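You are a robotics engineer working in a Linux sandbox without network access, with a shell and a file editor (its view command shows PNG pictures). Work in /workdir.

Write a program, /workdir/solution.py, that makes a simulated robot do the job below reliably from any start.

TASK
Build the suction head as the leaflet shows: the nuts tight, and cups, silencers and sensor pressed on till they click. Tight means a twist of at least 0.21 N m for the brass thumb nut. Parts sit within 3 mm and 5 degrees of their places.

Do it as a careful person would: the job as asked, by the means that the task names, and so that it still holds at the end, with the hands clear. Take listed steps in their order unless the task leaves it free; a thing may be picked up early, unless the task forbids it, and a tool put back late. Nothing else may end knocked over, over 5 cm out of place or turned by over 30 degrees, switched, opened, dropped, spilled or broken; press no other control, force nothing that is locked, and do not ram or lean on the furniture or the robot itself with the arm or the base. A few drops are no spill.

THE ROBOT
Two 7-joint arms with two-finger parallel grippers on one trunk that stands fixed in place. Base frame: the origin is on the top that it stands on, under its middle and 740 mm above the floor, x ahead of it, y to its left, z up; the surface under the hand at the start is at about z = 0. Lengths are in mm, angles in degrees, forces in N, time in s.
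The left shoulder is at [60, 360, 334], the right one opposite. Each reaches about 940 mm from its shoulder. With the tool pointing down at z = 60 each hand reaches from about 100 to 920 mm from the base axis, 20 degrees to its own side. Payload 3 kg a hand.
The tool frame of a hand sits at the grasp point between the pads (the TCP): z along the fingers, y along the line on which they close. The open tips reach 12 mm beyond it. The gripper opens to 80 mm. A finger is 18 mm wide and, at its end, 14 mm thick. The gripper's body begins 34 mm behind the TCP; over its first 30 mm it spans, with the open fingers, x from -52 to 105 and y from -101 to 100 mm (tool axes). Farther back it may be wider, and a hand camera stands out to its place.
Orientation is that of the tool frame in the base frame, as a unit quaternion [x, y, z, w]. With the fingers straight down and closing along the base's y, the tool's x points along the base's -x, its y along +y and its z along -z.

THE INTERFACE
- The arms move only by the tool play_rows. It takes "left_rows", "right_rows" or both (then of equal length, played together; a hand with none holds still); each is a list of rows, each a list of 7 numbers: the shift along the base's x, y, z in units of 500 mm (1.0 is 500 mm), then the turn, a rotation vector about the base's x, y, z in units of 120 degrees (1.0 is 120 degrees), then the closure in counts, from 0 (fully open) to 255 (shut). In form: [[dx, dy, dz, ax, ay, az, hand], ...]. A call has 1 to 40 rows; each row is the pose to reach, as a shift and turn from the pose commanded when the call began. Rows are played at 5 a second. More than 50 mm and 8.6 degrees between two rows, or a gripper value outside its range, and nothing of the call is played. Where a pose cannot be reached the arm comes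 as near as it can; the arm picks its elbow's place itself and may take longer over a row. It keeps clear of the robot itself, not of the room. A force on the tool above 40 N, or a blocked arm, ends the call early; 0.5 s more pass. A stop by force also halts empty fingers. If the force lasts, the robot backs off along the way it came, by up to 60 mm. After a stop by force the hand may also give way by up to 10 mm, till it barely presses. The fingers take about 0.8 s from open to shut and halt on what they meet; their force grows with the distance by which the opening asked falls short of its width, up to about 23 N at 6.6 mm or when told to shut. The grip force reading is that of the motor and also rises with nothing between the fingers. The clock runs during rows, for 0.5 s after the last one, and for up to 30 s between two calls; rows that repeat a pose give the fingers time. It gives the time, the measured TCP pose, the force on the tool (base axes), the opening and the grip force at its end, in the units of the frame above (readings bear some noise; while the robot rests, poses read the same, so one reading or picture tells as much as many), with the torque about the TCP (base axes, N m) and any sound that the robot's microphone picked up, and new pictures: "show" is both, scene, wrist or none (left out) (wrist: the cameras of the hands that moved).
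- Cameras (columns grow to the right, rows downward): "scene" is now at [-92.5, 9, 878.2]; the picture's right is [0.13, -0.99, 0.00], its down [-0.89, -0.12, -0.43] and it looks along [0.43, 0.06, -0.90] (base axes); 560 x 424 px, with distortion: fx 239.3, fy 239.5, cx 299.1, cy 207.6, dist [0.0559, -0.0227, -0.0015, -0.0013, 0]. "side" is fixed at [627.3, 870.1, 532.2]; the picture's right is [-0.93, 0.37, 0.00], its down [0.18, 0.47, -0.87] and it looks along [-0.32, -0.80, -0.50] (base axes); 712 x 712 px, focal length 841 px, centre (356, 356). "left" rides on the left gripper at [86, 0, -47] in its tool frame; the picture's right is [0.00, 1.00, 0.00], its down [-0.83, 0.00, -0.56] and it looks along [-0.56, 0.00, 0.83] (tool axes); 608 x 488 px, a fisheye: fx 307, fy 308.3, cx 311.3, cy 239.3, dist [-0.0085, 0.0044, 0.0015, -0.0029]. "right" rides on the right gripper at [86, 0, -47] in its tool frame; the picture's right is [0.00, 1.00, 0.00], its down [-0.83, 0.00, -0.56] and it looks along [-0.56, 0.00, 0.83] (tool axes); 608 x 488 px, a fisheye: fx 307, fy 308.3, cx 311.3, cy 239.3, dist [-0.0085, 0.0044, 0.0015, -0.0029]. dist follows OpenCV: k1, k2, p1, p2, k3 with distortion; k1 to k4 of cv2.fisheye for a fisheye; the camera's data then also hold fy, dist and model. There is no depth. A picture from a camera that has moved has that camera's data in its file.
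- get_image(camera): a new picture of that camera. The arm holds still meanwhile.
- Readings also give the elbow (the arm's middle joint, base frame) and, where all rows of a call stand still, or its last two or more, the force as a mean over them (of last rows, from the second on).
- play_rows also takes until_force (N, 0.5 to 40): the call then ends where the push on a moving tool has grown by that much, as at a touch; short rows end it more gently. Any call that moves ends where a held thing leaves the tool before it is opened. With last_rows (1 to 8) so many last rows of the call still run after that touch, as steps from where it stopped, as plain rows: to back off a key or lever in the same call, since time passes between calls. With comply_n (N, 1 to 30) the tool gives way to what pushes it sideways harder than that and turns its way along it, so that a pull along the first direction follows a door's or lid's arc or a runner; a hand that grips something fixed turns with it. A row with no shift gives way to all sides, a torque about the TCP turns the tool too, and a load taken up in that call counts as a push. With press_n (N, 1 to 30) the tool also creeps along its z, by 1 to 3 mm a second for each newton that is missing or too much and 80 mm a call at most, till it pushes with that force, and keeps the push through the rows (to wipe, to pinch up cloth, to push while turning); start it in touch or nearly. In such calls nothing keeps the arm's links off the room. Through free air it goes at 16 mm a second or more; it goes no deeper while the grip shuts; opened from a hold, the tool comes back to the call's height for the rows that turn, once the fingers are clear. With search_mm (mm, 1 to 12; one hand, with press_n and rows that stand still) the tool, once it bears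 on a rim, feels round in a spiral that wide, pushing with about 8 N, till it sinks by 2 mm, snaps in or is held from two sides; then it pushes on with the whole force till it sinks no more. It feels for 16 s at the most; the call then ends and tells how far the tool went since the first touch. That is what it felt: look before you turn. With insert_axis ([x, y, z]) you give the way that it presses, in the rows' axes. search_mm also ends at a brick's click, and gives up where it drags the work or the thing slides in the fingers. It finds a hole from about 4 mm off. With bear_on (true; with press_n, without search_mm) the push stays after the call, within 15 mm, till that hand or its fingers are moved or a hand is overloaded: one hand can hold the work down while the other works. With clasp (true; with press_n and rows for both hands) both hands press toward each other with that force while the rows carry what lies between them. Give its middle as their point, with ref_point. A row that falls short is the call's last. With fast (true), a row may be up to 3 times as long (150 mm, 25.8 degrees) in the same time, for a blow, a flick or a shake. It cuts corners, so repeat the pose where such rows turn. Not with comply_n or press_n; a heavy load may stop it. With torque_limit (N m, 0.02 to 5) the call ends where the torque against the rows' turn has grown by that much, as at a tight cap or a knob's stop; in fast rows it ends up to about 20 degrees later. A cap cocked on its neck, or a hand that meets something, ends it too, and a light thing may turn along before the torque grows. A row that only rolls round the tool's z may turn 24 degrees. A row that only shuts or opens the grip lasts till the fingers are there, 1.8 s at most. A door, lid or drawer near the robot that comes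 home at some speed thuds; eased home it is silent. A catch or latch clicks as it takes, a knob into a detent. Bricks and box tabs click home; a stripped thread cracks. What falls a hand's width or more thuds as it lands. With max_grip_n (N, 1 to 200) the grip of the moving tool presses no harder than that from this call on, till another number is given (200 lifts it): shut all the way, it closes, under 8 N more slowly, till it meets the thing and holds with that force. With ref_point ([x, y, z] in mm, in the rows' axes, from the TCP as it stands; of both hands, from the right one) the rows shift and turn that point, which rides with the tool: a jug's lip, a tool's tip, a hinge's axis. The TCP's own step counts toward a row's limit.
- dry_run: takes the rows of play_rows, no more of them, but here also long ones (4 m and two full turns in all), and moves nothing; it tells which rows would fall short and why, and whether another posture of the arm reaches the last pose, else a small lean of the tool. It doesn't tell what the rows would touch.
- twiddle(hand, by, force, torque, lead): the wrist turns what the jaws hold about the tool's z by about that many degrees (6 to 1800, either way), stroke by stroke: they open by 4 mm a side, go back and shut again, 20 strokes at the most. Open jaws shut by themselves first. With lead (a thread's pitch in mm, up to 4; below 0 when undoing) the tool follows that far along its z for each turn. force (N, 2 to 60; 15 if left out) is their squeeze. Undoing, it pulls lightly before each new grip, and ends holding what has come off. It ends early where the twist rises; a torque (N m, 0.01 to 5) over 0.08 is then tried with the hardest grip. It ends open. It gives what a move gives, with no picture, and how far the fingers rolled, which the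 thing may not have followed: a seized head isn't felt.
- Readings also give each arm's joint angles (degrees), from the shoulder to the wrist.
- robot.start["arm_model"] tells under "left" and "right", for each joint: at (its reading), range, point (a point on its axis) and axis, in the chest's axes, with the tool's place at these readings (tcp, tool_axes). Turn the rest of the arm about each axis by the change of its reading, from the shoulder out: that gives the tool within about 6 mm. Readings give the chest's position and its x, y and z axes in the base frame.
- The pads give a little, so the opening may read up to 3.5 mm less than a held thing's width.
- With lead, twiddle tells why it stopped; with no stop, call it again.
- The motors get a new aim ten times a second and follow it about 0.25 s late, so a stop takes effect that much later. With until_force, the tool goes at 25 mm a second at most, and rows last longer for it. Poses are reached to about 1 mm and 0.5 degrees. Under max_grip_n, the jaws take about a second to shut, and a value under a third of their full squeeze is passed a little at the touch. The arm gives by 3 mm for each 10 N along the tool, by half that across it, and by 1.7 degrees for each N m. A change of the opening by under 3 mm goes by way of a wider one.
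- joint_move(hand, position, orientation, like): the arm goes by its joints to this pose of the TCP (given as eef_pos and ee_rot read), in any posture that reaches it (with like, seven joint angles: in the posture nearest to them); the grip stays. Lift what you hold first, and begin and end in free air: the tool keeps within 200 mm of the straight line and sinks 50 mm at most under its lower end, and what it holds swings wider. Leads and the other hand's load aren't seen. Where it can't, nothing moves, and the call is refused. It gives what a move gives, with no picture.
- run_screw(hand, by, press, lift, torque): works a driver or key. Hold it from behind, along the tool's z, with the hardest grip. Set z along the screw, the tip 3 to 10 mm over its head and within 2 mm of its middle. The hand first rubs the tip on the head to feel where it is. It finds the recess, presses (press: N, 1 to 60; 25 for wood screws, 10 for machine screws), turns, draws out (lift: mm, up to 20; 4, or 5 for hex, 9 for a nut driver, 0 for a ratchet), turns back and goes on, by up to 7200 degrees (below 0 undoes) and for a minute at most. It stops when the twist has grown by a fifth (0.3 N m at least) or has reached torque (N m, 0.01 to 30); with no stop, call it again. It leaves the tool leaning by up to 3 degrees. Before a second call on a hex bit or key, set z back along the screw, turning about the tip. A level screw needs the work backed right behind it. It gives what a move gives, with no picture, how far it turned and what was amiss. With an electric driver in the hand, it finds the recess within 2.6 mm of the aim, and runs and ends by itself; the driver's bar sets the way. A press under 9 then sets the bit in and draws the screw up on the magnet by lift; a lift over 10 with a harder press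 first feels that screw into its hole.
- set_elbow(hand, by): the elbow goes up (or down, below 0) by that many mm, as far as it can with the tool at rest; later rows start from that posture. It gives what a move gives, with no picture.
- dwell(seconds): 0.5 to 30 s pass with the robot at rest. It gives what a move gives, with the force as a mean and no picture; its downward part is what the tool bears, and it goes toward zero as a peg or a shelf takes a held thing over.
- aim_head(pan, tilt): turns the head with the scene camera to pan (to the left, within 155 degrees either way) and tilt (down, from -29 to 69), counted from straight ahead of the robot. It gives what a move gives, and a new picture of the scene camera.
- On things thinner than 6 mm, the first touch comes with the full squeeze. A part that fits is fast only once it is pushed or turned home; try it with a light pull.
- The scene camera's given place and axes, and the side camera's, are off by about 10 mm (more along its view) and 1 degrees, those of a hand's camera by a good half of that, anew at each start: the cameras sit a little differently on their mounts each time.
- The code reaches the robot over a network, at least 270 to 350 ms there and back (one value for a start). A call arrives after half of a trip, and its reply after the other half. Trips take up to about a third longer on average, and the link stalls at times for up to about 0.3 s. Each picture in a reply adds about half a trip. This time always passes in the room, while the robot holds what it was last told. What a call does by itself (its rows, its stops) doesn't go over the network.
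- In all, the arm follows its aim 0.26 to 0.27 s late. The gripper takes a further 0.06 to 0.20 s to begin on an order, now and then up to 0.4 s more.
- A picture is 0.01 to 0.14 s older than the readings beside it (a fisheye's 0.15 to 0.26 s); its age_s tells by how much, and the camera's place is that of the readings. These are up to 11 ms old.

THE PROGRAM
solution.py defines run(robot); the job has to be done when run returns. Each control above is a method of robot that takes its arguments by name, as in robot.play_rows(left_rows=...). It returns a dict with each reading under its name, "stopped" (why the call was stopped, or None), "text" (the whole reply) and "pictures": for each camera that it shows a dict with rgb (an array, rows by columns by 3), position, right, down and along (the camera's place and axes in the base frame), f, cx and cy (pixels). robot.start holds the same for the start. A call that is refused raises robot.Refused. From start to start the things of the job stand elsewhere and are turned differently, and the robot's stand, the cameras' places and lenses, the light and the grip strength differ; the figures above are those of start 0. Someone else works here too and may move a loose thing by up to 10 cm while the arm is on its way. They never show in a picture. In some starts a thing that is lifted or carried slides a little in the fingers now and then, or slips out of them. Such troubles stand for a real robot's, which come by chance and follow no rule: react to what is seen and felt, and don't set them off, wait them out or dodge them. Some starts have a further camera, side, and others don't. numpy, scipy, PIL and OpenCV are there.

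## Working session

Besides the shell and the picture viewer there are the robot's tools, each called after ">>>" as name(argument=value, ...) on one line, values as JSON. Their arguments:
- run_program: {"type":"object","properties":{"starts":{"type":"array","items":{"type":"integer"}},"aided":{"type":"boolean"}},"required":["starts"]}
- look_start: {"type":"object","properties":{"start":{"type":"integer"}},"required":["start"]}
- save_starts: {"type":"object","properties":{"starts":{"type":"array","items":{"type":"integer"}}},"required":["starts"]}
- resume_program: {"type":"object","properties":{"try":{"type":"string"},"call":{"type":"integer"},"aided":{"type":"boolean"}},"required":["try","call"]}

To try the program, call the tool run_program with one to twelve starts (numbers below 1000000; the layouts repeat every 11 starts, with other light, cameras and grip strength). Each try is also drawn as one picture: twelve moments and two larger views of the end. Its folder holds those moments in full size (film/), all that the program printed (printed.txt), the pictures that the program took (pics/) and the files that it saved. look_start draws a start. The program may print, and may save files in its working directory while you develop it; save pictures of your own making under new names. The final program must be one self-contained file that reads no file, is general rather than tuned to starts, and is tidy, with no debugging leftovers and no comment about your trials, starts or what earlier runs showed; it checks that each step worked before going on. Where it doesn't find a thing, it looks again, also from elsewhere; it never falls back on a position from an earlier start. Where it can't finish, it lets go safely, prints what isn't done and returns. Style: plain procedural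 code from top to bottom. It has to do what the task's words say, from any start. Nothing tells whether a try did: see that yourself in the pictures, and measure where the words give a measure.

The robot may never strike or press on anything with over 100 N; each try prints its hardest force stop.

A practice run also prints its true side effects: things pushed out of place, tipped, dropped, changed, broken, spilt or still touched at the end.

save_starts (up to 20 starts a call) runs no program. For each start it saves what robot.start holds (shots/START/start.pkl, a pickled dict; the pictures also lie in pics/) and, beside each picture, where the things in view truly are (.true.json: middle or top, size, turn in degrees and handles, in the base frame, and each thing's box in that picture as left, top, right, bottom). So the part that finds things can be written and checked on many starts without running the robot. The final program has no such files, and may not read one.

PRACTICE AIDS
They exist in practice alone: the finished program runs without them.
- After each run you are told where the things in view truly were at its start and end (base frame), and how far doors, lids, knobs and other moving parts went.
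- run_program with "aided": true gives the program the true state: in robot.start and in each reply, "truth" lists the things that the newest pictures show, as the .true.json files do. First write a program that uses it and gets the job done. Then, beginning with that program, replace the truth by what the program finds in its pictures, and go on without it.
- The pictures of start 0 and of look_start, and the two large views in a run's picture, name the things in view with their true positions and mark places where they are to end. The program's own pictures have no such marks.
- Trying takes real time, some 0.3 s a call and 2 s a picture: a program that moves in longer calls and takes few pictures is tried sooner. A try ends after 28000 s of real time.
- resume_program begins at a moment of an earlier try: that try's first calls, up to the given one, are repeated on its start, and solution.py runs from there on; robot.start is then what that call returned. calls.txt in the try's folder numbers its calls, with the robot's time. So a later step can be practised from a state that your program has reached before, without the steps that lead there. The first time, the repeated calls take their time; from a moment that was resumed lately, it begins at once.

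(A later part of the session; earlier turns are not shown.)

```bash
cd /workdir; wc -l src/*; cat src/a_head.py src/d_move.py
```

```text
  173 src/a_head.py
  325 src/b_see.py
  183 src/c_find.py
  404 src/d_move.py
  218 src/e_plan.py
  393 src/f_do.py
 1696 total
"""Builds the suction head in the leaflet's order: cartridges, silencers, side plates, nuts, cups, sensor.

Lengths are in mm and angles in degrees. A frame is a 4 x 4 matrix. A pose of a hand is
[x, y, z, yaw, pitch]: the jaws close along a level line, and a pitch above 0 raises the camera's side.
A box is (frame, half sizes, radius of its upright edges).
"""
import itertools

import cv2
import numpy as np
from scipy.ndimage import gaussian_filter1d, grey_closing
from scipy.optimize import least_squares
from scipy.spatial.transform import Rotation

HANDS = ("left", "right")
SIDE = {"left": 1, "right": -1}

# The parts. Round ones are stacks of (bottom z, bottom radius, top z, top radius, has the part's colour).
SHAPES = {
    "cartridge": [(0, 6, 3.7, 7.8, 1), (3.7, 7.8, 40.8, 7.8, 1), (40.8, 7.8, 42, 7, 1)],
    "silencer": [(0, 12.6, 7, 12.6, 0), (7, 12.5, 30.6, 12.5, 1), (30.6, 12.5, 33, 9.8, 1)],
    "nut": [(0, 8, 6.5, 8, 1), (6.5, 13.3, 15.3, 13.3, 1)],
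    "cup": [(0, 10.4, 12.2, 10.4, 1), (12.2, 10.4, 18, 18, 1), (18, 18, 24, 11.8, 1), (24, 11.8, 32.4, 19.8, 1)],
    "sensor": [(0, 5.6, 15, 5.6, 0), (15, 10.1, 19, 10.1, 0), (19, 8.8, 36.8, 8.8, 0), (36.8, 8.8, 44.1, 8.8, 1)],
}
HEIGHT = {"cartridge": 42, "silencer": 33, "plate": 62, "nut": 16, "cup": 33, "sensor": 45}
# How far a round part may lean and still fall back onto its foot, and the two tilts at which a cup can lie.
LEAN = {"cartridge": 7, "silencer": 20, "nut": 24, "cup": 15, "sensor": 6}
CUP_TILTS = (67, 84)
# Weights of red, green and blue that make a thing stand out from what is around it.
COLOUR = {"cartridge": (1, -1, 0), "silencer": (0, 0.3, 0.7), "nut": (0.5, 0.5, -1), "cup": (-1, 0, 1),
          "sensor": (1, -0.5, -0.5), "plate": (0.3, 0.4, 0.3), "leaflet": (0.3, 0.4, 0.3)}

# The manifold, from the table below its middle, with x toward the black block.
NIPPLES = [(x, y) for x in (32, -32) for y in (0, 58, -58)]
STUDS = [(x, y) for y in (116, -116) for x in (32, -32)]
MANIFOLD_TOP = 58
# Where each part's foot ends, as (kind, x, y, z, yaw), in the leaflet's order.
SEATS = ([("cartridge", 88, y, 42, 0) for y in (30, -30)] + [("silencer", 88, y, 64.5, 0) for y in (30, -30)]
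         + [("plate", 0, 128 * side, 58, 90 * side) for side in (1, -1)] + [("nut", x, y, 62, 0) for x, y in STUDS]
         + [("cup", x, y, 65.5, 0) for x, y in NIPPLES] + [("sensor", -86, 0, 43, 0)])

CLICKS = ("silencer", "cup", "sensor")
# How far above its seat a part first meets the head.
ENTRY = {"cartridge": 22, "silencer": 20, "plate": 14, "nut": 10, "cup": 12, "sensor": 15}
# The length of a stud's thread, how far one stroke takes a nut down it, and the twist (N m) that is asked for.
THREAD, ADVANCE, TIGHT = 7.5, 0.267, 0.21
# How far above its seat a part is brought before it is lowered, and how far the side plate's wall lets the hand turn a nut.
HOVER, STROKE = 30, 80
# Heights of the TCP at a nut, with the gripper's body over the wall and beside it, and the opening that frees the nut.
OVER_WALL, BESIDE_WALL, NUT_OPENING = 88, 83.5, 35
# The point of a part that the pads take, and how far beyond the TCP they take it.
GRIP_POINT = {"cartridge": (0, 0, 35), "silencer": (0, 0, 24), "plate": (30, 0, 54), "nut": (0, 0, 11), "cup": (0, 0, 30),
              "sensor": (0, 0, 32)}
GRIP_DEPTH = {"cartridge": 2, "silencer": 0, "plate": 0, "nut": 9, "cup": -3, "sensor": 1}
# Scores of match: what a hidden piece of outline counts for, the least for a find, and beyond doubt.
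UNSEEN, FOUND, SURE = 0.28, 0.38, 0.58

CAMERA_ON_TOOL = np.array([[0, -0.8264, -0.563, 86], [1, 0, 0, 0], [0, -0.563, 0.8264, -47.5], [0, 0, 0, 1]])
CAMERA_LEAN = 34.3
FINGERTIPS = 12
SHOULDER = {"left": np.array([60, 360]), "right": np.array([60, -360])}
PARKED = {"left": (400, 590, 310, 20, 25), "right": (400, -590, 310, -20, 25)}
EASY_POSTURE = {"left": [-11, -8, -20, 127, -7, 84, -8], "right": [-16, -7, -15, 127, -7, 84, -9]}


# ---------------------------------------------------------------- geometry

def frame(place=(0, 0, 0), yaw=0.0, tilt=0.0):
    """The frame at a place that is turned about z by yaw, then about its own y by tilt."""
    c, s, ct, st = np.cos(np.radians(yaw)), np.sin(np.radians(yaw)), np.cos(np.radians(tilt)), np.sin(np.radians(tilt))
    return np.array([[c * ct, -s, c * st, place[0]], [s * ct, c, s * st, place[1]], [-st, 0, ct, place[2]], [0, 0, 0, 1.0]])


def tool_frame(pose):
    return frame(pose[:3], pose[3], 180 + pose[4])


def apply(matrix, points):
    return np.asarray(points) @ matrix[:3, :3].T + matrix[:3, 3]


def local(matrix, points):
    return (np.asarray(points) - matrix[:3, 3]) @ matrix[:3, :3]


def wrap(angle):
    return (angle + 180) % 360 - 180


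def yaw_of(matrix):
    return np.degrees(np.arctan2(-matrix[0, 1], matrix[1, 1]))


def tilt_of(matrix):
    return np.degrees(np.arctan2(-matrix[2, 0], matrix[2, 2]))


def length(vectors):
    return np.linalg.norm(vectors, axis=-1)


def box(parent, xs, ys, zs, radius=0.0):
    ends = np.array([xs, ys, zs], float)
    return parent @ frame(ends.mean(1)), np.abs(ends[:, 1] - ends[:, 0]) / 2, radius


def post(parent, x, y, radius, zs):
    return box(parent, (x - radius, x + radius), (y - radius, y + radius), zs, radius)


def distance_to(solid, points):
    """How far each point is outside a box; below 0 inside it."""
    matrix, half, radius = solid
    over = np.abs(local(matrix, points)) - half + (radius, radius, 0)
    x, y, z = over[..., 0], over[..., 1], over[..., 2]
    level = np.hypot(np.maximum(x, 0), np.maximum(y, 0)) + np.minimum(np.maximum(x, y), 0) - radius
    return np.hypot(np.maximum(level, 0), np.maximum(z, 0)) + np.minimum(np.maximum(level, z), 0)


def hidden(eye, points, boxes, grown=0.0):
    """Which points have a box between themselves and the eye."""
    result = np.zeros(points.shape[:-1], bool)
    for matrix, half, _ in boxes:
        start = local(matrix, eye)
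        way = local(matrix, points) - start + 1e-9
        middle, spread = -start / way, np.abs((half + grown) / way)
        enter, leave = (middle - spread).max(-1), (middle + spread).min(-1)
        result |= (enter < leave) & (enter < 1) & (leave > 0)
    return result


def manifold_boxes(base):
    return [box(base, (-60, 60), (-156, 156), (44, MANIFOLD_TOP)), box(base, (59, 106), (-52, 52), (40, 64)),
            box(base, (-104, -59), (-18, 18), (44, MANIFOLD_TOP)), post(base, 0, 0, 40, (0, 44)),
            box(base, (-60, 60), (-85, 85), (0, 6))]


def stand_boxes():
    """The robot's own mast and the feet of its arms."""
    base = frame()
    mast = [post(base, 0, 0, 50, (0, 45)), post(base, 0, 0, 25, (45, 90)), box(base, (-125, 85), (-27, 27), (88, 107)),
            post(frame((0, 0, 100), 0, -13), 0, 0, 28, (0, 900))]
    return mast + [solid for y in (360, -360) for solid in (box(base, (-60, 143), (y - 80, y + 80), (0, 400), 78),
                                                            box(base, (35, 100), (y - 98, y + 98), (0, 25), 20))]


def part_boxes(kind, matrix):
    if kind == "plate":
        return [box(matrix, (-32, 32), (-56, 56), (0, 4)), box(matrix, (28, 32), (-56, 56), (0, 62))]
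    if kind == "leaflet":
        return [box(matrix @ frame(tilt=-60), (0, 305), (-212, 212), (-8, 0)), box(matrix, (0, 190), (-212, 212), (0, 5))]
    return [post(matrix, 0, 0, max(piece[3] for piece in SHAPES[kind]), (0, HEIGHT[kind]))]


def gripper_boxes(tool, opening):
    fingers = [box(tool, (-wide, wide), (side * opening / 2, side * (opening / 2 + thick)), zs) for side in (1, -1)
               for wide, thick, zs in ((9, 14, (12, -6)), (10, 20, (-6, -18)), (10.5, 26, (-18, -34)))]
    return fingers + [box(tool, (-21, 21), (-101, 101), (-34, -50)), box(tool, (-31, 31), (-103, 103), (-50, -105))]


def resting_frame(kind, x, y, ground, yaw, tilt):
    """The frame of a part that rests on level ground with its middle above x, y."""
    up, across = np.cos(np.radians(tilt)), abs(np.sin(np.radians(tilt)))
    rims = [rim for piece in SHAPES[kind] for rim in (piece[0:2], piece[2:4])] if kind in SHAPES else [(0, 32)]
    middle = HEIGHT[kind] / 2
    return frame((x, y, ground + max((middle - z) * up + r * across for z, r in rims)), yaw, tilt) @ frame((0, 0, -middle))


def middle_of(part):
    return apply(part["frame"], (0, 0, HEIGHT[part["kind"]] / 2))


# ---------------------------------------------------------------- reach and clearance

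def surface_points(boxes, spacing):
    points = []
    for matrix, half, _ in boxes:
        lattice = np.stack(np.meshgrid(*[np.linspace(-h, h, int(np.ceil(2 * h / spacing)) + 1) for h in half]), -1).reshape(-1, 3)
        points.append(apply(matrix, lattice[(np.abs(lattice) > half - 1e-6).any(1)]))
    return np.vstack(points)


# The gripper's body, the flange above it, the cable's plug, and the camera with its bracket.
BODY_POINTS = np.vstack([surface_points([box(frame(), xs, (-wide, wide), zs)], spacing) for xs, wide, zs, spacing in (
    ((-19.5, 19.5), 100, (-34, -48), 7), ((-23, 23), 103, (-55, -105), 17), ((-31, 31), 55, (-55, -105), 17),
    ((-40, 40), 95, (-112, -150), 20), ((-53, -20), 19, (-45, -105), 14), ((66, 108), 24, (-42, -90), 14),
    ((20, 100), 24, (-55, -105), 17))])


def hand_points(opening):
    """Points all over a gripper with its tapered fingers and its camera, in the tool's frame."""
    finger = surface_points([box(frame(), (-9, 9), (0, 26), (FINGERTIPS, -34))], 5)
    finger[:, 1] = opening / 2 + finger[:, 1] * np.interp(finger[:, 2], (-23, -5.5), (1, 0.55))
    return np.vstack([finger, finger * (1, -1, 1), BODY_POINTS])


def part_points(kind):
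    if kind == "plate":
        return surface_points(part_boxes(kind, frame()), 10)
    return np.vstack([ring(0, 0, z0 + share * (z1 - z0), r0 + share * (r1 - r0), 16)
                      for z0, r0, z1, r1, _ in SHAPES[kind] for share in np.linspace(0, 1, int((z1 - z0) / 6) + 2)])


def obstacles(job, without=None):
    solids = sight_blockers(job) + job["fittings"] + job["boards"]
    for matrix, half, _ in job["boards"]:
        xs, ys = (66 * (np.arange(count) - (count - 1) / 2) for count in np.rint(half[:2] / 33))
        solids += [post(matrix, x, y, 8, (4, 13)) for x in xs for y in ys if min(half[:2]) > 35]
    return solids + [solid for part in job["parts"] if part is not without for solid in part_boxes(part["kind"], part["frame"])]


def clearance(poses, points, solids):
    """The least gap, up to 20 mm, that points in the tool's frame keep from the solids over some poses."""
    least = 20.0
    for pose in poses:
        placed = apply(tool_frame(pose), points)
        low, high = placed.min(0) - 20, placed.max(0) + 20
        for solid in solids:
            middle, half = solid[0][:3, 3], np.abs(solid[0][:3, :3]) @ solid[1]
            if (middle + half > low).all() and (middle - half < high).all():
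                least = distance_to(solid, placed[placed[:, 2] < middle[2] + half[2] + 20]).min(initial=least)
    return least


def lowest(pose, points):
    return apply(tool_frame(pose), points)[:, 2].min()


def bearing(hand, pose):
    return np.degrees(np.arctan2(pose[1] - SHOULDER[hand][1], pose[0] - SHOULDER[hand][0]))


def wrist_turn(hand, pose):
    """About how far the last joint is from the middle of its range at a pose."""
    return wrap(pose[3] - bearing(hand, pose) + 45 * SIDE[hand])


def awkwardness(hand, pose):
    """A cost for poses near the arm's limits; infinite for those that are surely beyond them."""
    wrist = apply(tool_frame(pose), (0, 0, -210)) - (*SHOULDER[hand], 334)
    if not 240 < length(wrist) < 830 or abs(wrist_turn(hand, pose)) > 160:
        return np.inf
    return abs(length(wrist) - 470) / 25 + max(abs(length(wrist) - 510) - 190, 0) / 3 + (wrist_turn(hand, pose) / 45) ** 2


def arm_at(model, joints):
    """The joints' points and axes and the tool's frame for some joint angles."""
    matrix, points, axes = frame(), [], []
    for point, axis, change in zip(model["points"], model["axes"], np.radians(joints - model["at"])):
        points.append(apply(matrix, point))
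        axes.append(matrix[:3, :3] @ axis)
        step = np.eye(4)
        step[:3, :3] = cv2.Rodrigues(axis * change)[0]
        step[:3, 3] = point - step[:3, :3] @ point
        matrix = matrix @ step
    return np.array(points), np.array(axes), matrix @ model["tool"]


def arm_follows(job, hand, poses):
    """Whether the arm can go from where it is through the poses, with its wrist and forearm clear of things."""
    model, joints = job["arms"][hand], np.array(job["reply"][hand + "_joint angles"])
    solids = sight_blockers(job)[len(stand_boxes()):] + job["fittings"]
    for pose in poses:
        goal = tool_frame(pose)
        for attempt in range(25):
            points, axes, tool = arm_at(model, joints)
            error = np.r_[(goal[:3, 3] - tool[:3, 3]) / 300, cv2.Rodrigues(goal[:3, :3] @ tool[:3, :3].T)[0].ravel()]
            if length(error) < 0.006:
                break
            jacobian = np.vstack([np.cross(axes, tool[:3, 3] - points).T / 300, axes.T])
            for _ in range(2):
                inverse = jacobian.T @ np.linalg.inv(jacobian @ jacobian.T + 1e-3 * np.eye(6))
                nudged = joints + 0.01 * np.sign(inverse @ error)
                jacobian[:, (nudged < model["low"]) | (nudged > model["high"])] = 0
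            drift = np.clip(joints, model["low"] + 15, model["high"] - 15) - joints - joints * (0, 0, 0.2, 0, 0.1, 0, 0)
            joints = joints + np.degrees(inverse @ error) + (attempt == 0) * 0.5 * (drift - inverse @ jacobian @ drift)
            joints = np.clip(joints, model["low"], model["high"])
        else:
            return False
        links = np.vstack([apply(goal, [(0, 0, -160), (0, 0, -200), (0, 0, -240)]), np.linspace(points[3], points[5], 6),
                           points[5] + 60 * axes[5], points[5] - 60 * axes[5]])
        if links[:, 2].min() < 65 or any(distance_to(solid, links).min() < 60 for solid in solids):
            return False
    return True


# ---------------------------------------------------------------- paths

def shifted(pose, offset):
    return np.asarray(pose, float) + np.r_[offset, 0, 0]


def turned(pose, angle):
    return np.asarray(pose, float) + (0, 0, 0, angle, 0)


def backed_off(pose, distance):
    return shifted(pose, -distance * tool_frame(pose)[:3, 2])


def straight(start, end, step=25.0):
    """The poses after start on the direct way to end."""
    change = np.asarray(end, float) - start
    change[3] = wrap(change[3])
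    count = int(max(length(change[:3]) / step, length(change[3:]) / 7.5)) + 1
    return [start + change * index / count for index in range(1, count + 1)]


def swing(hand, start, end):
    """The poses after start on the way to end that keeps off the shoulder and within the wrist's range."""
    poses = np.linspace(start, end, 400)
    outward = poses[:, :2] - SHOULDER[hand]
    radii = length(outward)
    poses[:, :2] += outward * (np.maximum(radii, np.minimum(np.linspace(radii[0], radii[-1], 400), 340)) / radii - 1)[:, None]
    poses[:, 3] = np.linspace(wrist_turn(hand, start), wrist_turn(hand, end), 400) + bearing(hand, poses.T) - 45 * SIDE[hand]
    changes = np.diff(poses, axis=0)
    rows = np.r_[0, np.cumsum(np.maximum(length(changes[:, :3]) / 40, length(changes[:, 3:]) / 7.5))]
    return list(poses[np.searchsorted(rows, np.linspace(0, rows[-1], int(rows[-1]) + 2)[1:]).clip(0, 399)])


def raised_to(pose, points, floor):
    return shifted(pose, (0, 0, max(floor - lowest(pose, points), 0)))


def clear_way(hand, start, corners, end, points, solids, gap):
    """The poses up from start, through the corners and down to end, or None if they don't keep a gap. It may narrow at the ends."""
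    first, last = corners[0], corners[-1]
    across = [pose for here, there in zip(corners, corners[1:]) for pose in swing(hand, here, there)]
    up = straight(start, first) + [first] if first[2] > start[2] else []
    down = [last] + straight(last, end) if last[2] > end[2] else []
    for pose in across + [straight(here, there, 20)[0] for here, there in zip([first] + across, across)]:
        away = min(length(pose[:3] - near[:3]) + 2 * length(wrap(pose[3:] - near[3:])) for near in (first, last))
        if clearance([pose], points, solids) < min(gap, 1 + away / 5):
            return None
    return up + across + down if clearance(up + down, points, solids) > 0.5 else None


def route(hand, start, end, points, solids):
    """A clear way up, across and down from start to end for points in the tool's frame, or None."""
    start, end = np.asarray(start, float), np.asarray(end, float)
    hub = np.array([380, 100 * SIDE[hand], 330])
    for floor, by_hub in ((85, False), (115, False), (145, False), (200, False), (145, True), (290, True)):
        first, last = (raised_to(pose, points, floor) for pose in (start, end))
        corners = [first] + [np.r_[hub, first[3:]], np.r_[hub, last[3:]]] * by_hub + [last]
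        way = clear_way(hand, start, corners, end, points, solids, 15)
        if way:
            return way
    return None


def look_pose(target, distance, yaw, slant):
    """The pose from which the hand's camera looks at a target, at a slant from straight down."""
    pose = np.array([0, 0, 0, yaw, CAMERA_LEAN - slant])
    return shifted(pose, target - apply(tool_frame(pose) @ CAMERA_ON_TOOL, (0, 0, distance)))


# ---------------------------------------------------------------- moving

def pose_now(job, hand):
    tool = measured_tool(job["reply"], hand)
    return np.array([*tool[:3, 3], yaw_of(tool), wrap(tilt_of(tool) - 180)])


def closure(opening):
    return int(round(255 * (1 - np.clip(opening, 0, 80) / 80)))


def rows_for(job, hand, poses):
    now, rows, last = measured_tool(job["reply"], hand), [], np.zeros(3)
    for pose in poses:
        turn = Rotation.from_matrix(tool_frame(pose)[:3, :3] @ now[:3, :3].T).as_rotvec(degrees=True)
        last = turn - 360 * turn / length(turn) if length(turn - last) > 180 else turn
        rows.append([*((pose[:3] - now[:3, 3]) / 500).tolist(), *(last / 120).tolist(), closure(job["opening"][hand])])
    return rows


def play(job, **arguments):
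    try:
        job["reply"] = job["robot"].play_rows(**arguments)
    except job["robot"].Refused as refusal:
        return "refused: %s" % refusal
    job["sounds"] += " " + str(job["reply"].get("heard", ""))
    return job["reply"]["stopped"]


def move(job, hand, poses, look=False, **options):
    """Takes a hand through poses, and a picture at their end if asked. Returns why it was stopped, or None."""
    poses = list(poses) + [poses[-1]] * (2 * look)
    *level, jaws = rows_for(job, hand, [pose_now(job, hand)])[0]
    if length(level) > 2 / 120:
        play(job, **{hand + "_rows": [[*(share * np.array(level)), jaws] for share in (0.25, 0.5, 0.75, 1)]})
    while True:
        poses = straight(pose_now(job, hand), poses[0], 45) + poses[1:]
        rows = list(itertools.takewhile(lambda row: length(np.array(row[3:6])) < 1.45, rows_for(job, hand, poses[:40])))
        last, poses = poses[len(rows) - 1], poses[len(rows):]
        stopped = play(job, show="wrist" if look and not poses else "none", **{hand + "_rows": rows}, **options)
        if stopped or not has_arrived(job, hand, last, 12):
            return stopped or "fell short"
        if not poses:
            return None


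def move_to(job, hand, pose, step=25.0, **options):
    return move(job, hand, straight(pose_now(job, hand), pose, step), **options)


def settle(job, hand, pose, within=0.9):
    """Feels its way to a pose nearby, and makes up for what the arm misses it by. Returns why it was stopped, or None."""
    for _ in range(3):
        stopped = move_to(job, hand, pose, step=4, until_force=4)
        if stopped or has_arrived(job, hand, pose, within):
            break
    return stopped


def set_grip(job, hand, opening, sink=0.0):
    """Opens or shuts the jaws in place and returns the opening that they come to."""
    job["opening"][hand] = opening
    play(job, **{hand + "_rows": [[0, 0, -sink / 500, 0, 0, 0, closure(opening)]] * 2})
    return job["reply"][hand + "_opening"]


def view_now(job, hand):
    if hand not in job["reply"]["pictures"]:
        job["reply"] = dict(job["reply"], pictures=job["robot"].get_image(camera=hand)["pictures"])
    return make_view(job["reply"], hand, job["mounts"][hand])


def has_arrived(job, hand, pose, within):
    return length(pose_now(job, hand)[:3] - pose[:3]) < within and length(wrap(pose_now(job, hand)[3:] - pose[3:])) < 4


def travel(job, hand, pose, look=False):
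    """Takes an empty hand to a pose by a clear way, and tells whether it got there."""
    way = route(hand, pose_now(job, hand), pose, hand_points(job["opening"][hand]), obstacles(job))
    return bool(way) and arm_follows(job, hand, way) and not move(job, hand, way, look)


def is_parked(job, hand):
    return has_arrived(job, hand, np.array(PARKED[hand]), 20)


def park(job, hand):
    """Takes a hand out of the way, and unwinds its arm."""
    parked = np.array(PARKED[hand], float)
    for ahead, aside in ((0, 0), (0, 70), (70, 0)):
        if is_parked(job, hand) or travel(job, hand, parked):
            break
        here = pose_now(job, hand)
        move_to(job, hand, shifted(here, (ahead, aside * SIDE[hand], max(320 - here[2], 0))), until_force=10)
        if pose_now(job, hand)[2] > 250:
            move(job, hand, swing(hand, pose_now(job, hand), parked))
    if pose_now(job, hand)[2] > 250 and length(np.subtract(job["reply"][hand + "_joint angles"], EASY_POSTURE[hand])) > 75:
        try:
            job["reply"] = job["robot"].joint_move(hand=hand, position=parked[:3].tolist(), like=EASY_POSTURE[hand],
                                                   orientation=Rotation.from_matrix(tool_frame(parked)[:3, :3]).as_quat().tolist())
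        except job["robot"].Refused:
            pass


def other_hand(hand):
    return HANDS[hand == "left"]


# ---------------------------------------------------------------- looking around

def look_with_both(job, poses):
    """Moves both hands together, high above everything, and returns their views from there."""
    ways = {hand: swing(hand, pose_now(job, hand), np.array(poses[hand])) for hand in HANDS}
    count = max(len(way) for way in ways.values()) + 2
    play(job, show="wrist", **{hand + "_rows": rows_for(job, hand, (way + [way[-1]] * count)[:count]) for hand, way in ways.items()})
    return [view_now(job, hand) for hand in HANDS]


def look_from(job, hand, poses):
    park(job, other_hand(hand))
    job["opening"][hand] = 80
    return [view_now(job, hand) for pose in poses if travel(job, hand, pose, look=True)]


def overview_poses(x, y, height):
    return {hand: look_pose((x, y * SIDE[hand], 0), height, 0, 0) for hand in HANDS}


def survey(job):
    """Finds the manifold, calibrates the hand cameras on it and maps the table. Tells whether that worked."""
    far = [view_now(job, hand) for hand in HANDS]
    for x, y, height in ((380, 330, 450), (330, 200, 500), (480, 420, 480)):
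        near = look_with_both(job, overview_poses(x, y, height))
        guess = guess_manifold(near)
        if guess is None:
            continue
        base = frame((guess[0], guess[1], 0), guess[2])
        job["fixed"] = stand_boxes() + manifold_boxes(base) + part_boxes("leaflet", base @ frame((150, 0, 0)))
        far += look_with_both(job, PARKED)
        for hand in HANDS:
            side = SIDE[hand]
            poses = [look_pose(apply(base, (along, side * aside, 60)), distance, side * yaw, slant) for along, aside, distance, yaw, slant
                     in ((-10, 0, 280, 20, 28), (-20, 0, 230, -35, 0), (10, 0, 280, -150, 28), (0, 110, 290, -90, 38))]
            near += look_from(job, hand, poses + [look_pose((330, 330 * side, 0), 330, -50 * side, 0)])
        if all(sum(view["hand"] == hand for view in near) >= 4 for hand in HANDS):
            base, job["mounts"], misfit = calibrate(near, guess)
            if misfit < 0.8:
                break
        for hand in HANDS:
            park(job, hand)
    else:
        return False
    views = [dict(view, camera=camera_frame(view["tool"], job["mounts"][view["hand"]])) for view in far + near]
    job["base"] = base
    job["fixed"] = stand_boxes() + manifold_boxes(base) + find_leaflet(views, base)
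    job["fittings"] = ([post(base, x, y, 9.5, (58, 65)) for x, y in NIPPLES] + [post(base, x, y, 4, (65, 77)) for x, y in NIPPLES]
                       + [post(base, x, y, 4, (58, 72)) for x, y in STUDS])
    job["boards"] = find_boards(views, base, job["fixed"])
    for seat, (_, x, y, z, yaw) in zip(job["seats"], SEATS):
        seat["frame"] = base @ frame((x, y, z), yaw)
    for kind in HEIGHT:
        add_parts(job, kind, views, base[:2, 3], 660)
    return True


def views_around(job, place, count, slant):
    """Fresh views of a place from different sides, by the hand that is nearer."""
    hand = min(HANDS, key=lambda hand: abs(length(place[:2] - SHOULDER[hand]) - 480) + 150 * is_parked(job, hand))
    views, sides = [], []
    poses = [look_pose((place[0], place[1], 20), distance, yaw, slant) for distance in (240, 340) for yaw in range(0, 360, 30)]
    poses = [pose for pose in poses if awkwardness(hand, pose) < np.inf]
    while poses and len(views) < count:
        turn = wrist_turn(hand, pose_now(job, hand))
        poses.sort(key=lambda pose: abs(wrist_turn(hand, pose) - turn) + 2 * pose[2])
        pose = poses.pop(0)
        if all(abs(wrap(pose[3] - side)) > 80 for side in sides):
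            seen = look_from(job, hand, [pose])
            views, sides = views + seen, sides + [pose[3]] * len(seen)
    return views


def look_again(job, lost):
    """Looks afresh at the loose parts around where one was thought to be."""
    forget(job, lost)
    place = middle_of(lost)
    views = views_around(job, place, 3, 25)
    blockers = sight_blockers(job)
    for part in list(job["parts"]):
        if length(middle_of(part)[:2] - place[:2]) < 150 and sum(in_sight(view, grip_point(part), blockers) for view in views) > 1:
            if refit(part, views, blockers, 1.5, 1)["score"] < least_score(part):
                forget(job, part)
    for lift in (0, MANIFOLD_TOP):
        for lacking in missing_kinds(job):
            add_parts(job, lacking, views, place[:2], 220, lift)


def search_everywhere(job, kind):
    """Goes over the table and the head till no part of a kind is lacking. Failing that, it takes up the likeliest doubtful find."""
    job["doubtful"] = []
    for x, y, slant in ((-170, 0, 25), (0, 160, 50), (0, -160, 50), (90, 0, 40), (-60, 0, 50), (0, 430, 25), (0, -430, 25), (0, 0, 20)):
        if kind in missing_kinds(job):
            place = apply(job["base"], (x, y, 0))
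            views = views_around(job, place, 3, slant)
            for lift in (0, MANIFOLD_TOP):
                for lacking in missing_kinds(job):
                    add_parts(job, lacking, views, place[:2], 350, lift)
    likely = [part for part in job["doubtful"] if part["kind"] == kind and part["score"] > UNSEEN - 0.04]
    if likely and kind in missing_kinds(job) and job["long shots"]:
        job["parts"].append(max(likely, key=lambda part: part["score"] - 0.1 * failures_at(job, part)))
        job["long shots"] -= 1


def failures_at(job, part):
    return sum(length(pose[:3] - grip_point(part)) < 30 for pose in job["failed"])


def forget(job, part):
    job["parts"] = [other for other in job["parts"] if other is not part]
```

```bash
cd /workdir; cat src/e_plan.py
```

```text
# ---------------------------------------------------------------- planning how to carry a part

def grips_on(part):
    """The ways to lay the pads on a part. A square grip holds it well enough to be turned or fitted."""
    kind, heading = part["kind"], yaw_of(part["frame"])
    point, depth = grip_point(part), GRIP_DEPTH[kind]
    if kind == "plate":
        ways = [(cost + 3 * extra, point + side * aside * part["frame"][:3, 1], heading + turn, pitch, extra, aside < 30 and not part["tilt"])
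                for turn in (90, -90) for pitch in (0, 15, -15, 30) for extra in (0, 8)
                for side, aside, cost in ((1, 0, 0), (1, 26, 20), (-1, 26, 20), (1, 38, 40), (-1, 38, 40), (1, 48, 90), (-1, 48, 90))]
    elif part["tilt"] % 180:
        ways = [(cost + extra, at, heading + turn, pitch, extra, True)
                for cost, at in ((0, point), (6, point + (0, 0, 4)), (8, middle_of(part) + (0, 0, 5)))
                for turn in (0, 180) for pitch in range(-30, 56, 5) for extra in ((-7, -3, 1, 5) if kind == "cup" else (1, 5, 9))]
        ways += [(15 + extra, middle_of(part) + (0, 0, 4), heading + turn, pitch, extra, False)
                 for turn in range(0, 360, 30) for pitch in (0, 20, -20, 35, 50) for extra in (0, 6)]
    elif part["tilt"]:
        ways = [(extra - z, apply(part["frame"], (0, 0, z)), yaw, pitch, extra, True)
                for yaw in range(0, 360, 15) for pitch in (0, -15, -25, -30, 20, 35, 45, 55) for z, extra in ((3, 2), (3, 5), (-1, 4))]
    else:
        ways = [(2 * abs(extra - depth), point, yaw, pitch, extra, True) for yaw in range(0, 360, 15)
                for pitch in (0, 10, -10, 20, -20, 30, 40, 50, 55, 60) for extra in sorted({depth, min(depth + 8, 9)})]
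    sure = part["score"] > least_score(part)
    return [{"cost": cost, "pose": backed_off(np.array([*at, yaw, pitch]), extra), "square": square and sure,
             "slacks": (16, 8) if sure else (30, 16, 8)} for cost, at, yaw, pitch, extra, square in ways]


def side_grips_on(part):
    """Ways to get a round part out of a corner: it lies by one finger of the wide open jaws, which sweeps it to their middle."""
    lying = part["tilt"] % 180 > 0
    point = middle_of(part) + (0, 0, 4) if lying else middle_of(part) + (0, 0, HEIGHT[part["kind"]] / 2 - 4)
    poses = [backed_off(np.array([*point, yaw, pitch]), extra) for yaw in range(0, 360, 10) for pitch in (0, -15, 15, 30, 45, 55) for extra in (5, 9)]
    return [{"cost": abs(aside), "pose": shifted(pose, aside * tool_frame(pose)[:3, 1]), "square": False, "slacks": (7,), "aside": aside}
            for pose in poses for aside in (0, 14, -14, 22, -22) if part["kind"] != "plate"]


def edge_grips_on(part):
    """Ways to get a standing part out of a corner: the fingers stop just short of it and creep on, to pinch it with their edges."""
    if part["tilt"]:
        return []
    if part["kind"] == "plate":
        return [{"cost": abs(aside), "pose": np.array([*apply(part["frame"], (30, aside, 72.5)), yaw_of(part["frame"]) + turn, 0]),
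                 "square": False, "slacks": (16, 14), "creep": (0, 0, -2.5)} for turn in (90, -90) for aside in (0, 26, -26)]
    top, grips = apply(part["frame"], (0, 0, HEIGHT[part["kind"]] - 1.5)), []
    for yaw, pitch in itertools.product(range(0, 360, 2), (3, 6, 10, 20, -3, -10)):
        pose, side = np.array([0, 0, 0, yaw, pitch]), np.sign(pitch)
        grips.append({"cost": 0, "pose": shifted(pose, top - apply(tool_frame(pose), (10 * side, 0, 8.5))), "square": False,
                      "slacks": (4.5,), "creep": apply(frame(yaw=yaw), (-5 * side, 0, 0))})
    return grips


def clear_grips(part, grips, solids):
    """Those of the grips on a part for which the open hand has room."""
    kind, clear, hands = part["kind"], [], {}
    solids = [solid for solid in solids if distance_to(solid, middle_of(part)) < 220]
    surface = part_points(kind)
    for grip in grips:
        pose = grip["pose"]
        held = frame((0, grip.get("aside", 0), 0)) @ np.linalg.inv(tool_frame(pose)) @ part["frame"]
        points = apply(held, surface)
        width = 2 * np.abs(points[(np.abs(points[:, 0]) < 13) & (points[:, 2] < 13), 1]).max(initial=2)
        for slack in grip["slacks"]:
            opening = round(width + slack + 2 * abs(grip.get("aside", 0)))
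            if opening not in hands:
                hands[opening] = hand_points(opening)
            room = clearance([pose], hands[opening], solids) if opening <= 80 and lowest(pose, hands[opening]) > 1.5 else 0
            if 0 < room < 20 and pose[4]:
                room = min(room, clearance([backed_off(pose, back) for back in (15, 30, 50)], hands[opening], solids))
            if room > (6 if slack >= 16 else 0.5 if "creep" in grip else 2):
                cost = grip["cost"] + 150 / room + (16 - slack) / 2
                clear.append(dict(grip, cost=cost, held=held, width=width, slack=slack, opening=opening))
                break
    return clear


def carried_points(kind, grip):
    return np.vstack([hand_points(grip["width"]), apply(grip["held"], part_points(kind))])


def way_out(part, grip, solids):
    """The poses that free a gripped part from under any overhang and lift it, or None."""
    pose, load, hand = grip["pose"], apply(grip["held"], part_points(part["kind"])), hand_points(grip["width"])
    solids = [solid for solid in solids if distance_to(solid, pose[:3]) < 260]
    raised = shifted(pose, (0, 0, 4))
    least = min(clearance([raised], load, solids) - 0.5, 4)
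    for slide in (0, 12, 25, 45, 70, 95):
        ways = []
        for direction in range(0, 360, 30) if slide else [0]:
            aside = shifted(raised, apply(frame(yaw=direction), (slide, 0, 0)))
            level, lift = straight(raised, aside, 12), straight(aside, shifted(aside, (0, 0, 65)), 17)
            room = clearance(lift, load, solids)
            if room > 4 and clearance(level, load, solids) > least and clearance(level + lift, hand, solids) > 1.5:
                ways.append((room, [raised] + (level + [aside]) * bool(slide) + lift[:-1] + lift[-2:-1]))
        if ways:
            return max(ways, key=lambda way: way[0])[1]
    return None


def low_route(job, hand, start, end, points, solids):
    """A clear way for a carried part. It keeps low, round the head if need be, so that a part that slips does not fall far."""
    ys = np.clip(local(job["base"], [start[:3], end[:3]])[:, 1], -240, 240)
    sides = sorted((-105, -170, 105), key=lambda x: abs(x - local(job["base"], start[:3])[0]))
    detours = [[]] + [[apply(job["base"], (x, y, 0)) for y in ys[first:]] for first in (1, 0) for x in sides]
    for floor, detour in itertools.product((50, 90), detours):
        first, last = (raised_to(pose, points, floor) for pose in (start, end))
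        turns = [np.r_[place[:2], pose[2:]] for place, pose in zip(detour[::-1], (last, first))][::-1]
        way = clear_way(hand, start, [first] + turns + [last], end, points, solids, 10)
        if way and all(awkwardness(hand, pose) < np.inf for pose in turns):
            return way
    return route(hand, start, end, points, solids)


def pitch_for(kind, held, tilt):
    """The hand's pitch at which a held part has a tilt about the line that the jaws close on."""
    return wrap(tilt - 180 - np.degrees(np.arctan2(held[0, 2], held[2, 2])))


def seated_pose(held, seat, yaw):
    """The hand's pose when the part that it holds is in a seat. Only a round part leaves the yaw free."""
    pose = np.array([0, 0, 0, 0, pitch_for(seat["kind"], held, 0)])
    pose[3] = yaw_of(seat["frame"]) - yaw_of(tool_frame(pose) @ held) if seat["kind"] == "plate" else yaw
    return shifted(pose, seat["frame"][:3, 3] - (tool_frame(pose) @ held)[:3, 3])


def set_down_pose(kind, held, spot, yaw, pitch):
    pose = np.array([0, 0, 0, yaw, pitch], float)
    points = apply(tool_frame(pose) @ held, part_points(kind))
    return shifted(pose, np.r_[spot[:2] - points.mean(0)[:2], -points[:, 2].min()])


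def free_spots(job, hand, place, solids, to_turn=False):
    """Roomy spots on the table near a place, the handiest first. To turn a part upright, the hand needs more room."""
    grid = table_grid(job["base"][:2, 3], 520, 20).reshape(-1, 3)
    room = np.min([distance_to(solid, grid + (0, 0, z)) for solid in solids for z in (5, 50)], axis=0)
    cost = (length(grid - place) / 4 + np.abs(length(grid[:, :2] - SHOULDER[hand]) - 480) / 4 - np.minimum(room, 110)
            + to_turn * (np.maximum(300 - grid[:, 0], 0) - 3 * np.minimum(room, 135))
            + 1e6 * ((room < 60) | (grid[:, 0] < 150) | (grid[:, 0] > job["base"][0, 3] + 280) | (length(grid - place) < 50)))
    spots = []
    while cost.min() < 1e5 and len(spots) < 4:
        spots.append(grid[cost.argmin()])
        cost[length(grid - spots[-1]) < 100] = 1e6
    return spots


def purposes(part, grip, seat):
    """What a grip is good for, as (cost, the hand's pitch at the end, the seat or None for the table)."""
    kind, pitch, held = part["kind"], grip["pose"][4], grip["held"]
    options = [(120 + abs(pitch) / 2 + 40 * (part["tilt"] != 0), pitch, None)]
    if not grip["square"]:
        return options
    if part["tilt"] == 0:
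        if seat and abs(pitch) <= (0 if kind == "nut" else 20):
            options.append((1.5 * abs(pitch), pitch, seat))
        return options
    for share in (0, 0.5, -0.5, 1, -1):
        end = pitch_for(kind, held, LEAN[kind] * share if part["tilt"] != 180 else np.copysign(90, share) + 20 * share)
        if -45 < end < 72:
            options.append((max(abs(pitch - 8), abs(end - 8)) / 2 + 12 * share ** 2, end, None))
    return options


def endings(job, hand, kind, grip, pitch, seat, spots, solids):
    """The poses, handiest first, at which the hand could let go of a part in its seat or on the table."""
    if seat:
        yaws = {"plate": [0], "nut": yaw_of(job["base"]) + STROKE / 2 + np.array([90, -90])}.get(kind, range(0, 360, 15))
        poses = [(0, seated_pose(grip["held"], seat, yaw)) for yaw in yaws]
    else:
        poses = [(10 * rank, set_down_pose(kind, grip["held"], spot, yaw, pitch))
                 for rank, spot in enumerate(spots) for yaw in range(0, 360, 30)]
    ranked, points = [], hand_points(grip["width"] + 9)
    for cost, pose in poses:
        cost += awkwardness(hand, pose) + abs(wrist_turn(hand, pose) - wrist_turn(hand, grip["pose"])) / 15
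        if kind == "nut" and seat and wrist_turn(hand, pose) - STROKE < -155:
            continue
        if cost < np.inf and lowest(pose, points) > 2:
            room = 20 if kind == "nut" and seat else clearance([pose] + [backed_off(pose, 22), backed_off(pose, 45)] * bool(pitch), points, solids)
            if room > 2:
                ranked.append((cost + 100 / room, pose))
    return [pose for _, pose in sorted(ranked, key=lambda entry: entry[0])]


def plans(job, part, seat, grips):
    """Yields ways to bring a part to a seat, or else a step nearer to it (upright, or into the open), best first."""
    kind, solids = part["kind"], obstacles(job, part)
    options = []
    for grip in clear_grips(part, grips, solids):
        for hand in HANDS:
            now = pose_now(job, hand)
            cost = (grip["cost"] + awkwardness(hand, grip["pose"]) + 4 * is_parked(job, hand)
                    + abs(wrist_turn(hand, grip["pose"]) - wrist_turn(hand, now)) / 15
                    + sum(25 for failed in job["failed"] if length(failed[:3] - grip["pose"][:3]) < 20
                          and length(wrap(failed[3:] - grip["pose"][3:])) < 25))
            for extra, pitch, goal in purposes(part, grip, seat):
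                reach = awkwardness(hand, np.r_[goal["frame"][:3, 3], bearing(hand, goal["frame"][:, 3]) - 45 * SIDE[hand], 0]) if goal else 0
                options.append((cost + extra + reach, hand, grip, pitch, goal))
    spots, setbacks = {}, {}
    for cost, hand, grip, pitch, goal in sorted(options, key=lambda option: option[0]):
        sort = (hand, round(grip["pose"][4]), round(pitch), goal is None)
        if cost == np.inf or setbacks.get(sort, 0) >= 4:
            continue
        setbacks[sort] = setbacks.get(sort, 0) + 1
        if goal is None and hand not in spots:
            spots[hand] = free_spots(job, hand, middle_of(part), solids, part["tilt"] > 0)
        ends = endings(job, hand, kind, grip, pitch, goal, spots.get(hand), solids)
        hover = backed_off(grip["pose"], 50)
        approach = ends and route(hand, pose_now(job, hand), hover, hand_points(grip["opening"]), obstacles(job))
        if not approach or not arm_follows(job, hand, approach + [grip["pose"]]):
            continue
        out = way_out(part, grip, solids)
        for end in ends[:3 if goal else 10] if out else []:
            carry = low_route(job, hand, out[-1], shifted(end, (0, 0, HOVER)), carried_points(kind, grip), solids)
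            finish = [end, turned(end, -STROKE)] if kind == "nut" and goal else [end, backed_off(end, 50)]
            finish.append(shifted(finish[-1], (0, 0, 50)))
            if carry and arm_follows(job, hand, approach + [grip["pose"]] + out + carry + finish):
                yield {"hand": hand, "seat": goal, "grip": grip, "approach": approach, "carry": out + carry, "finish": finish, "cost": cost}
                break
```

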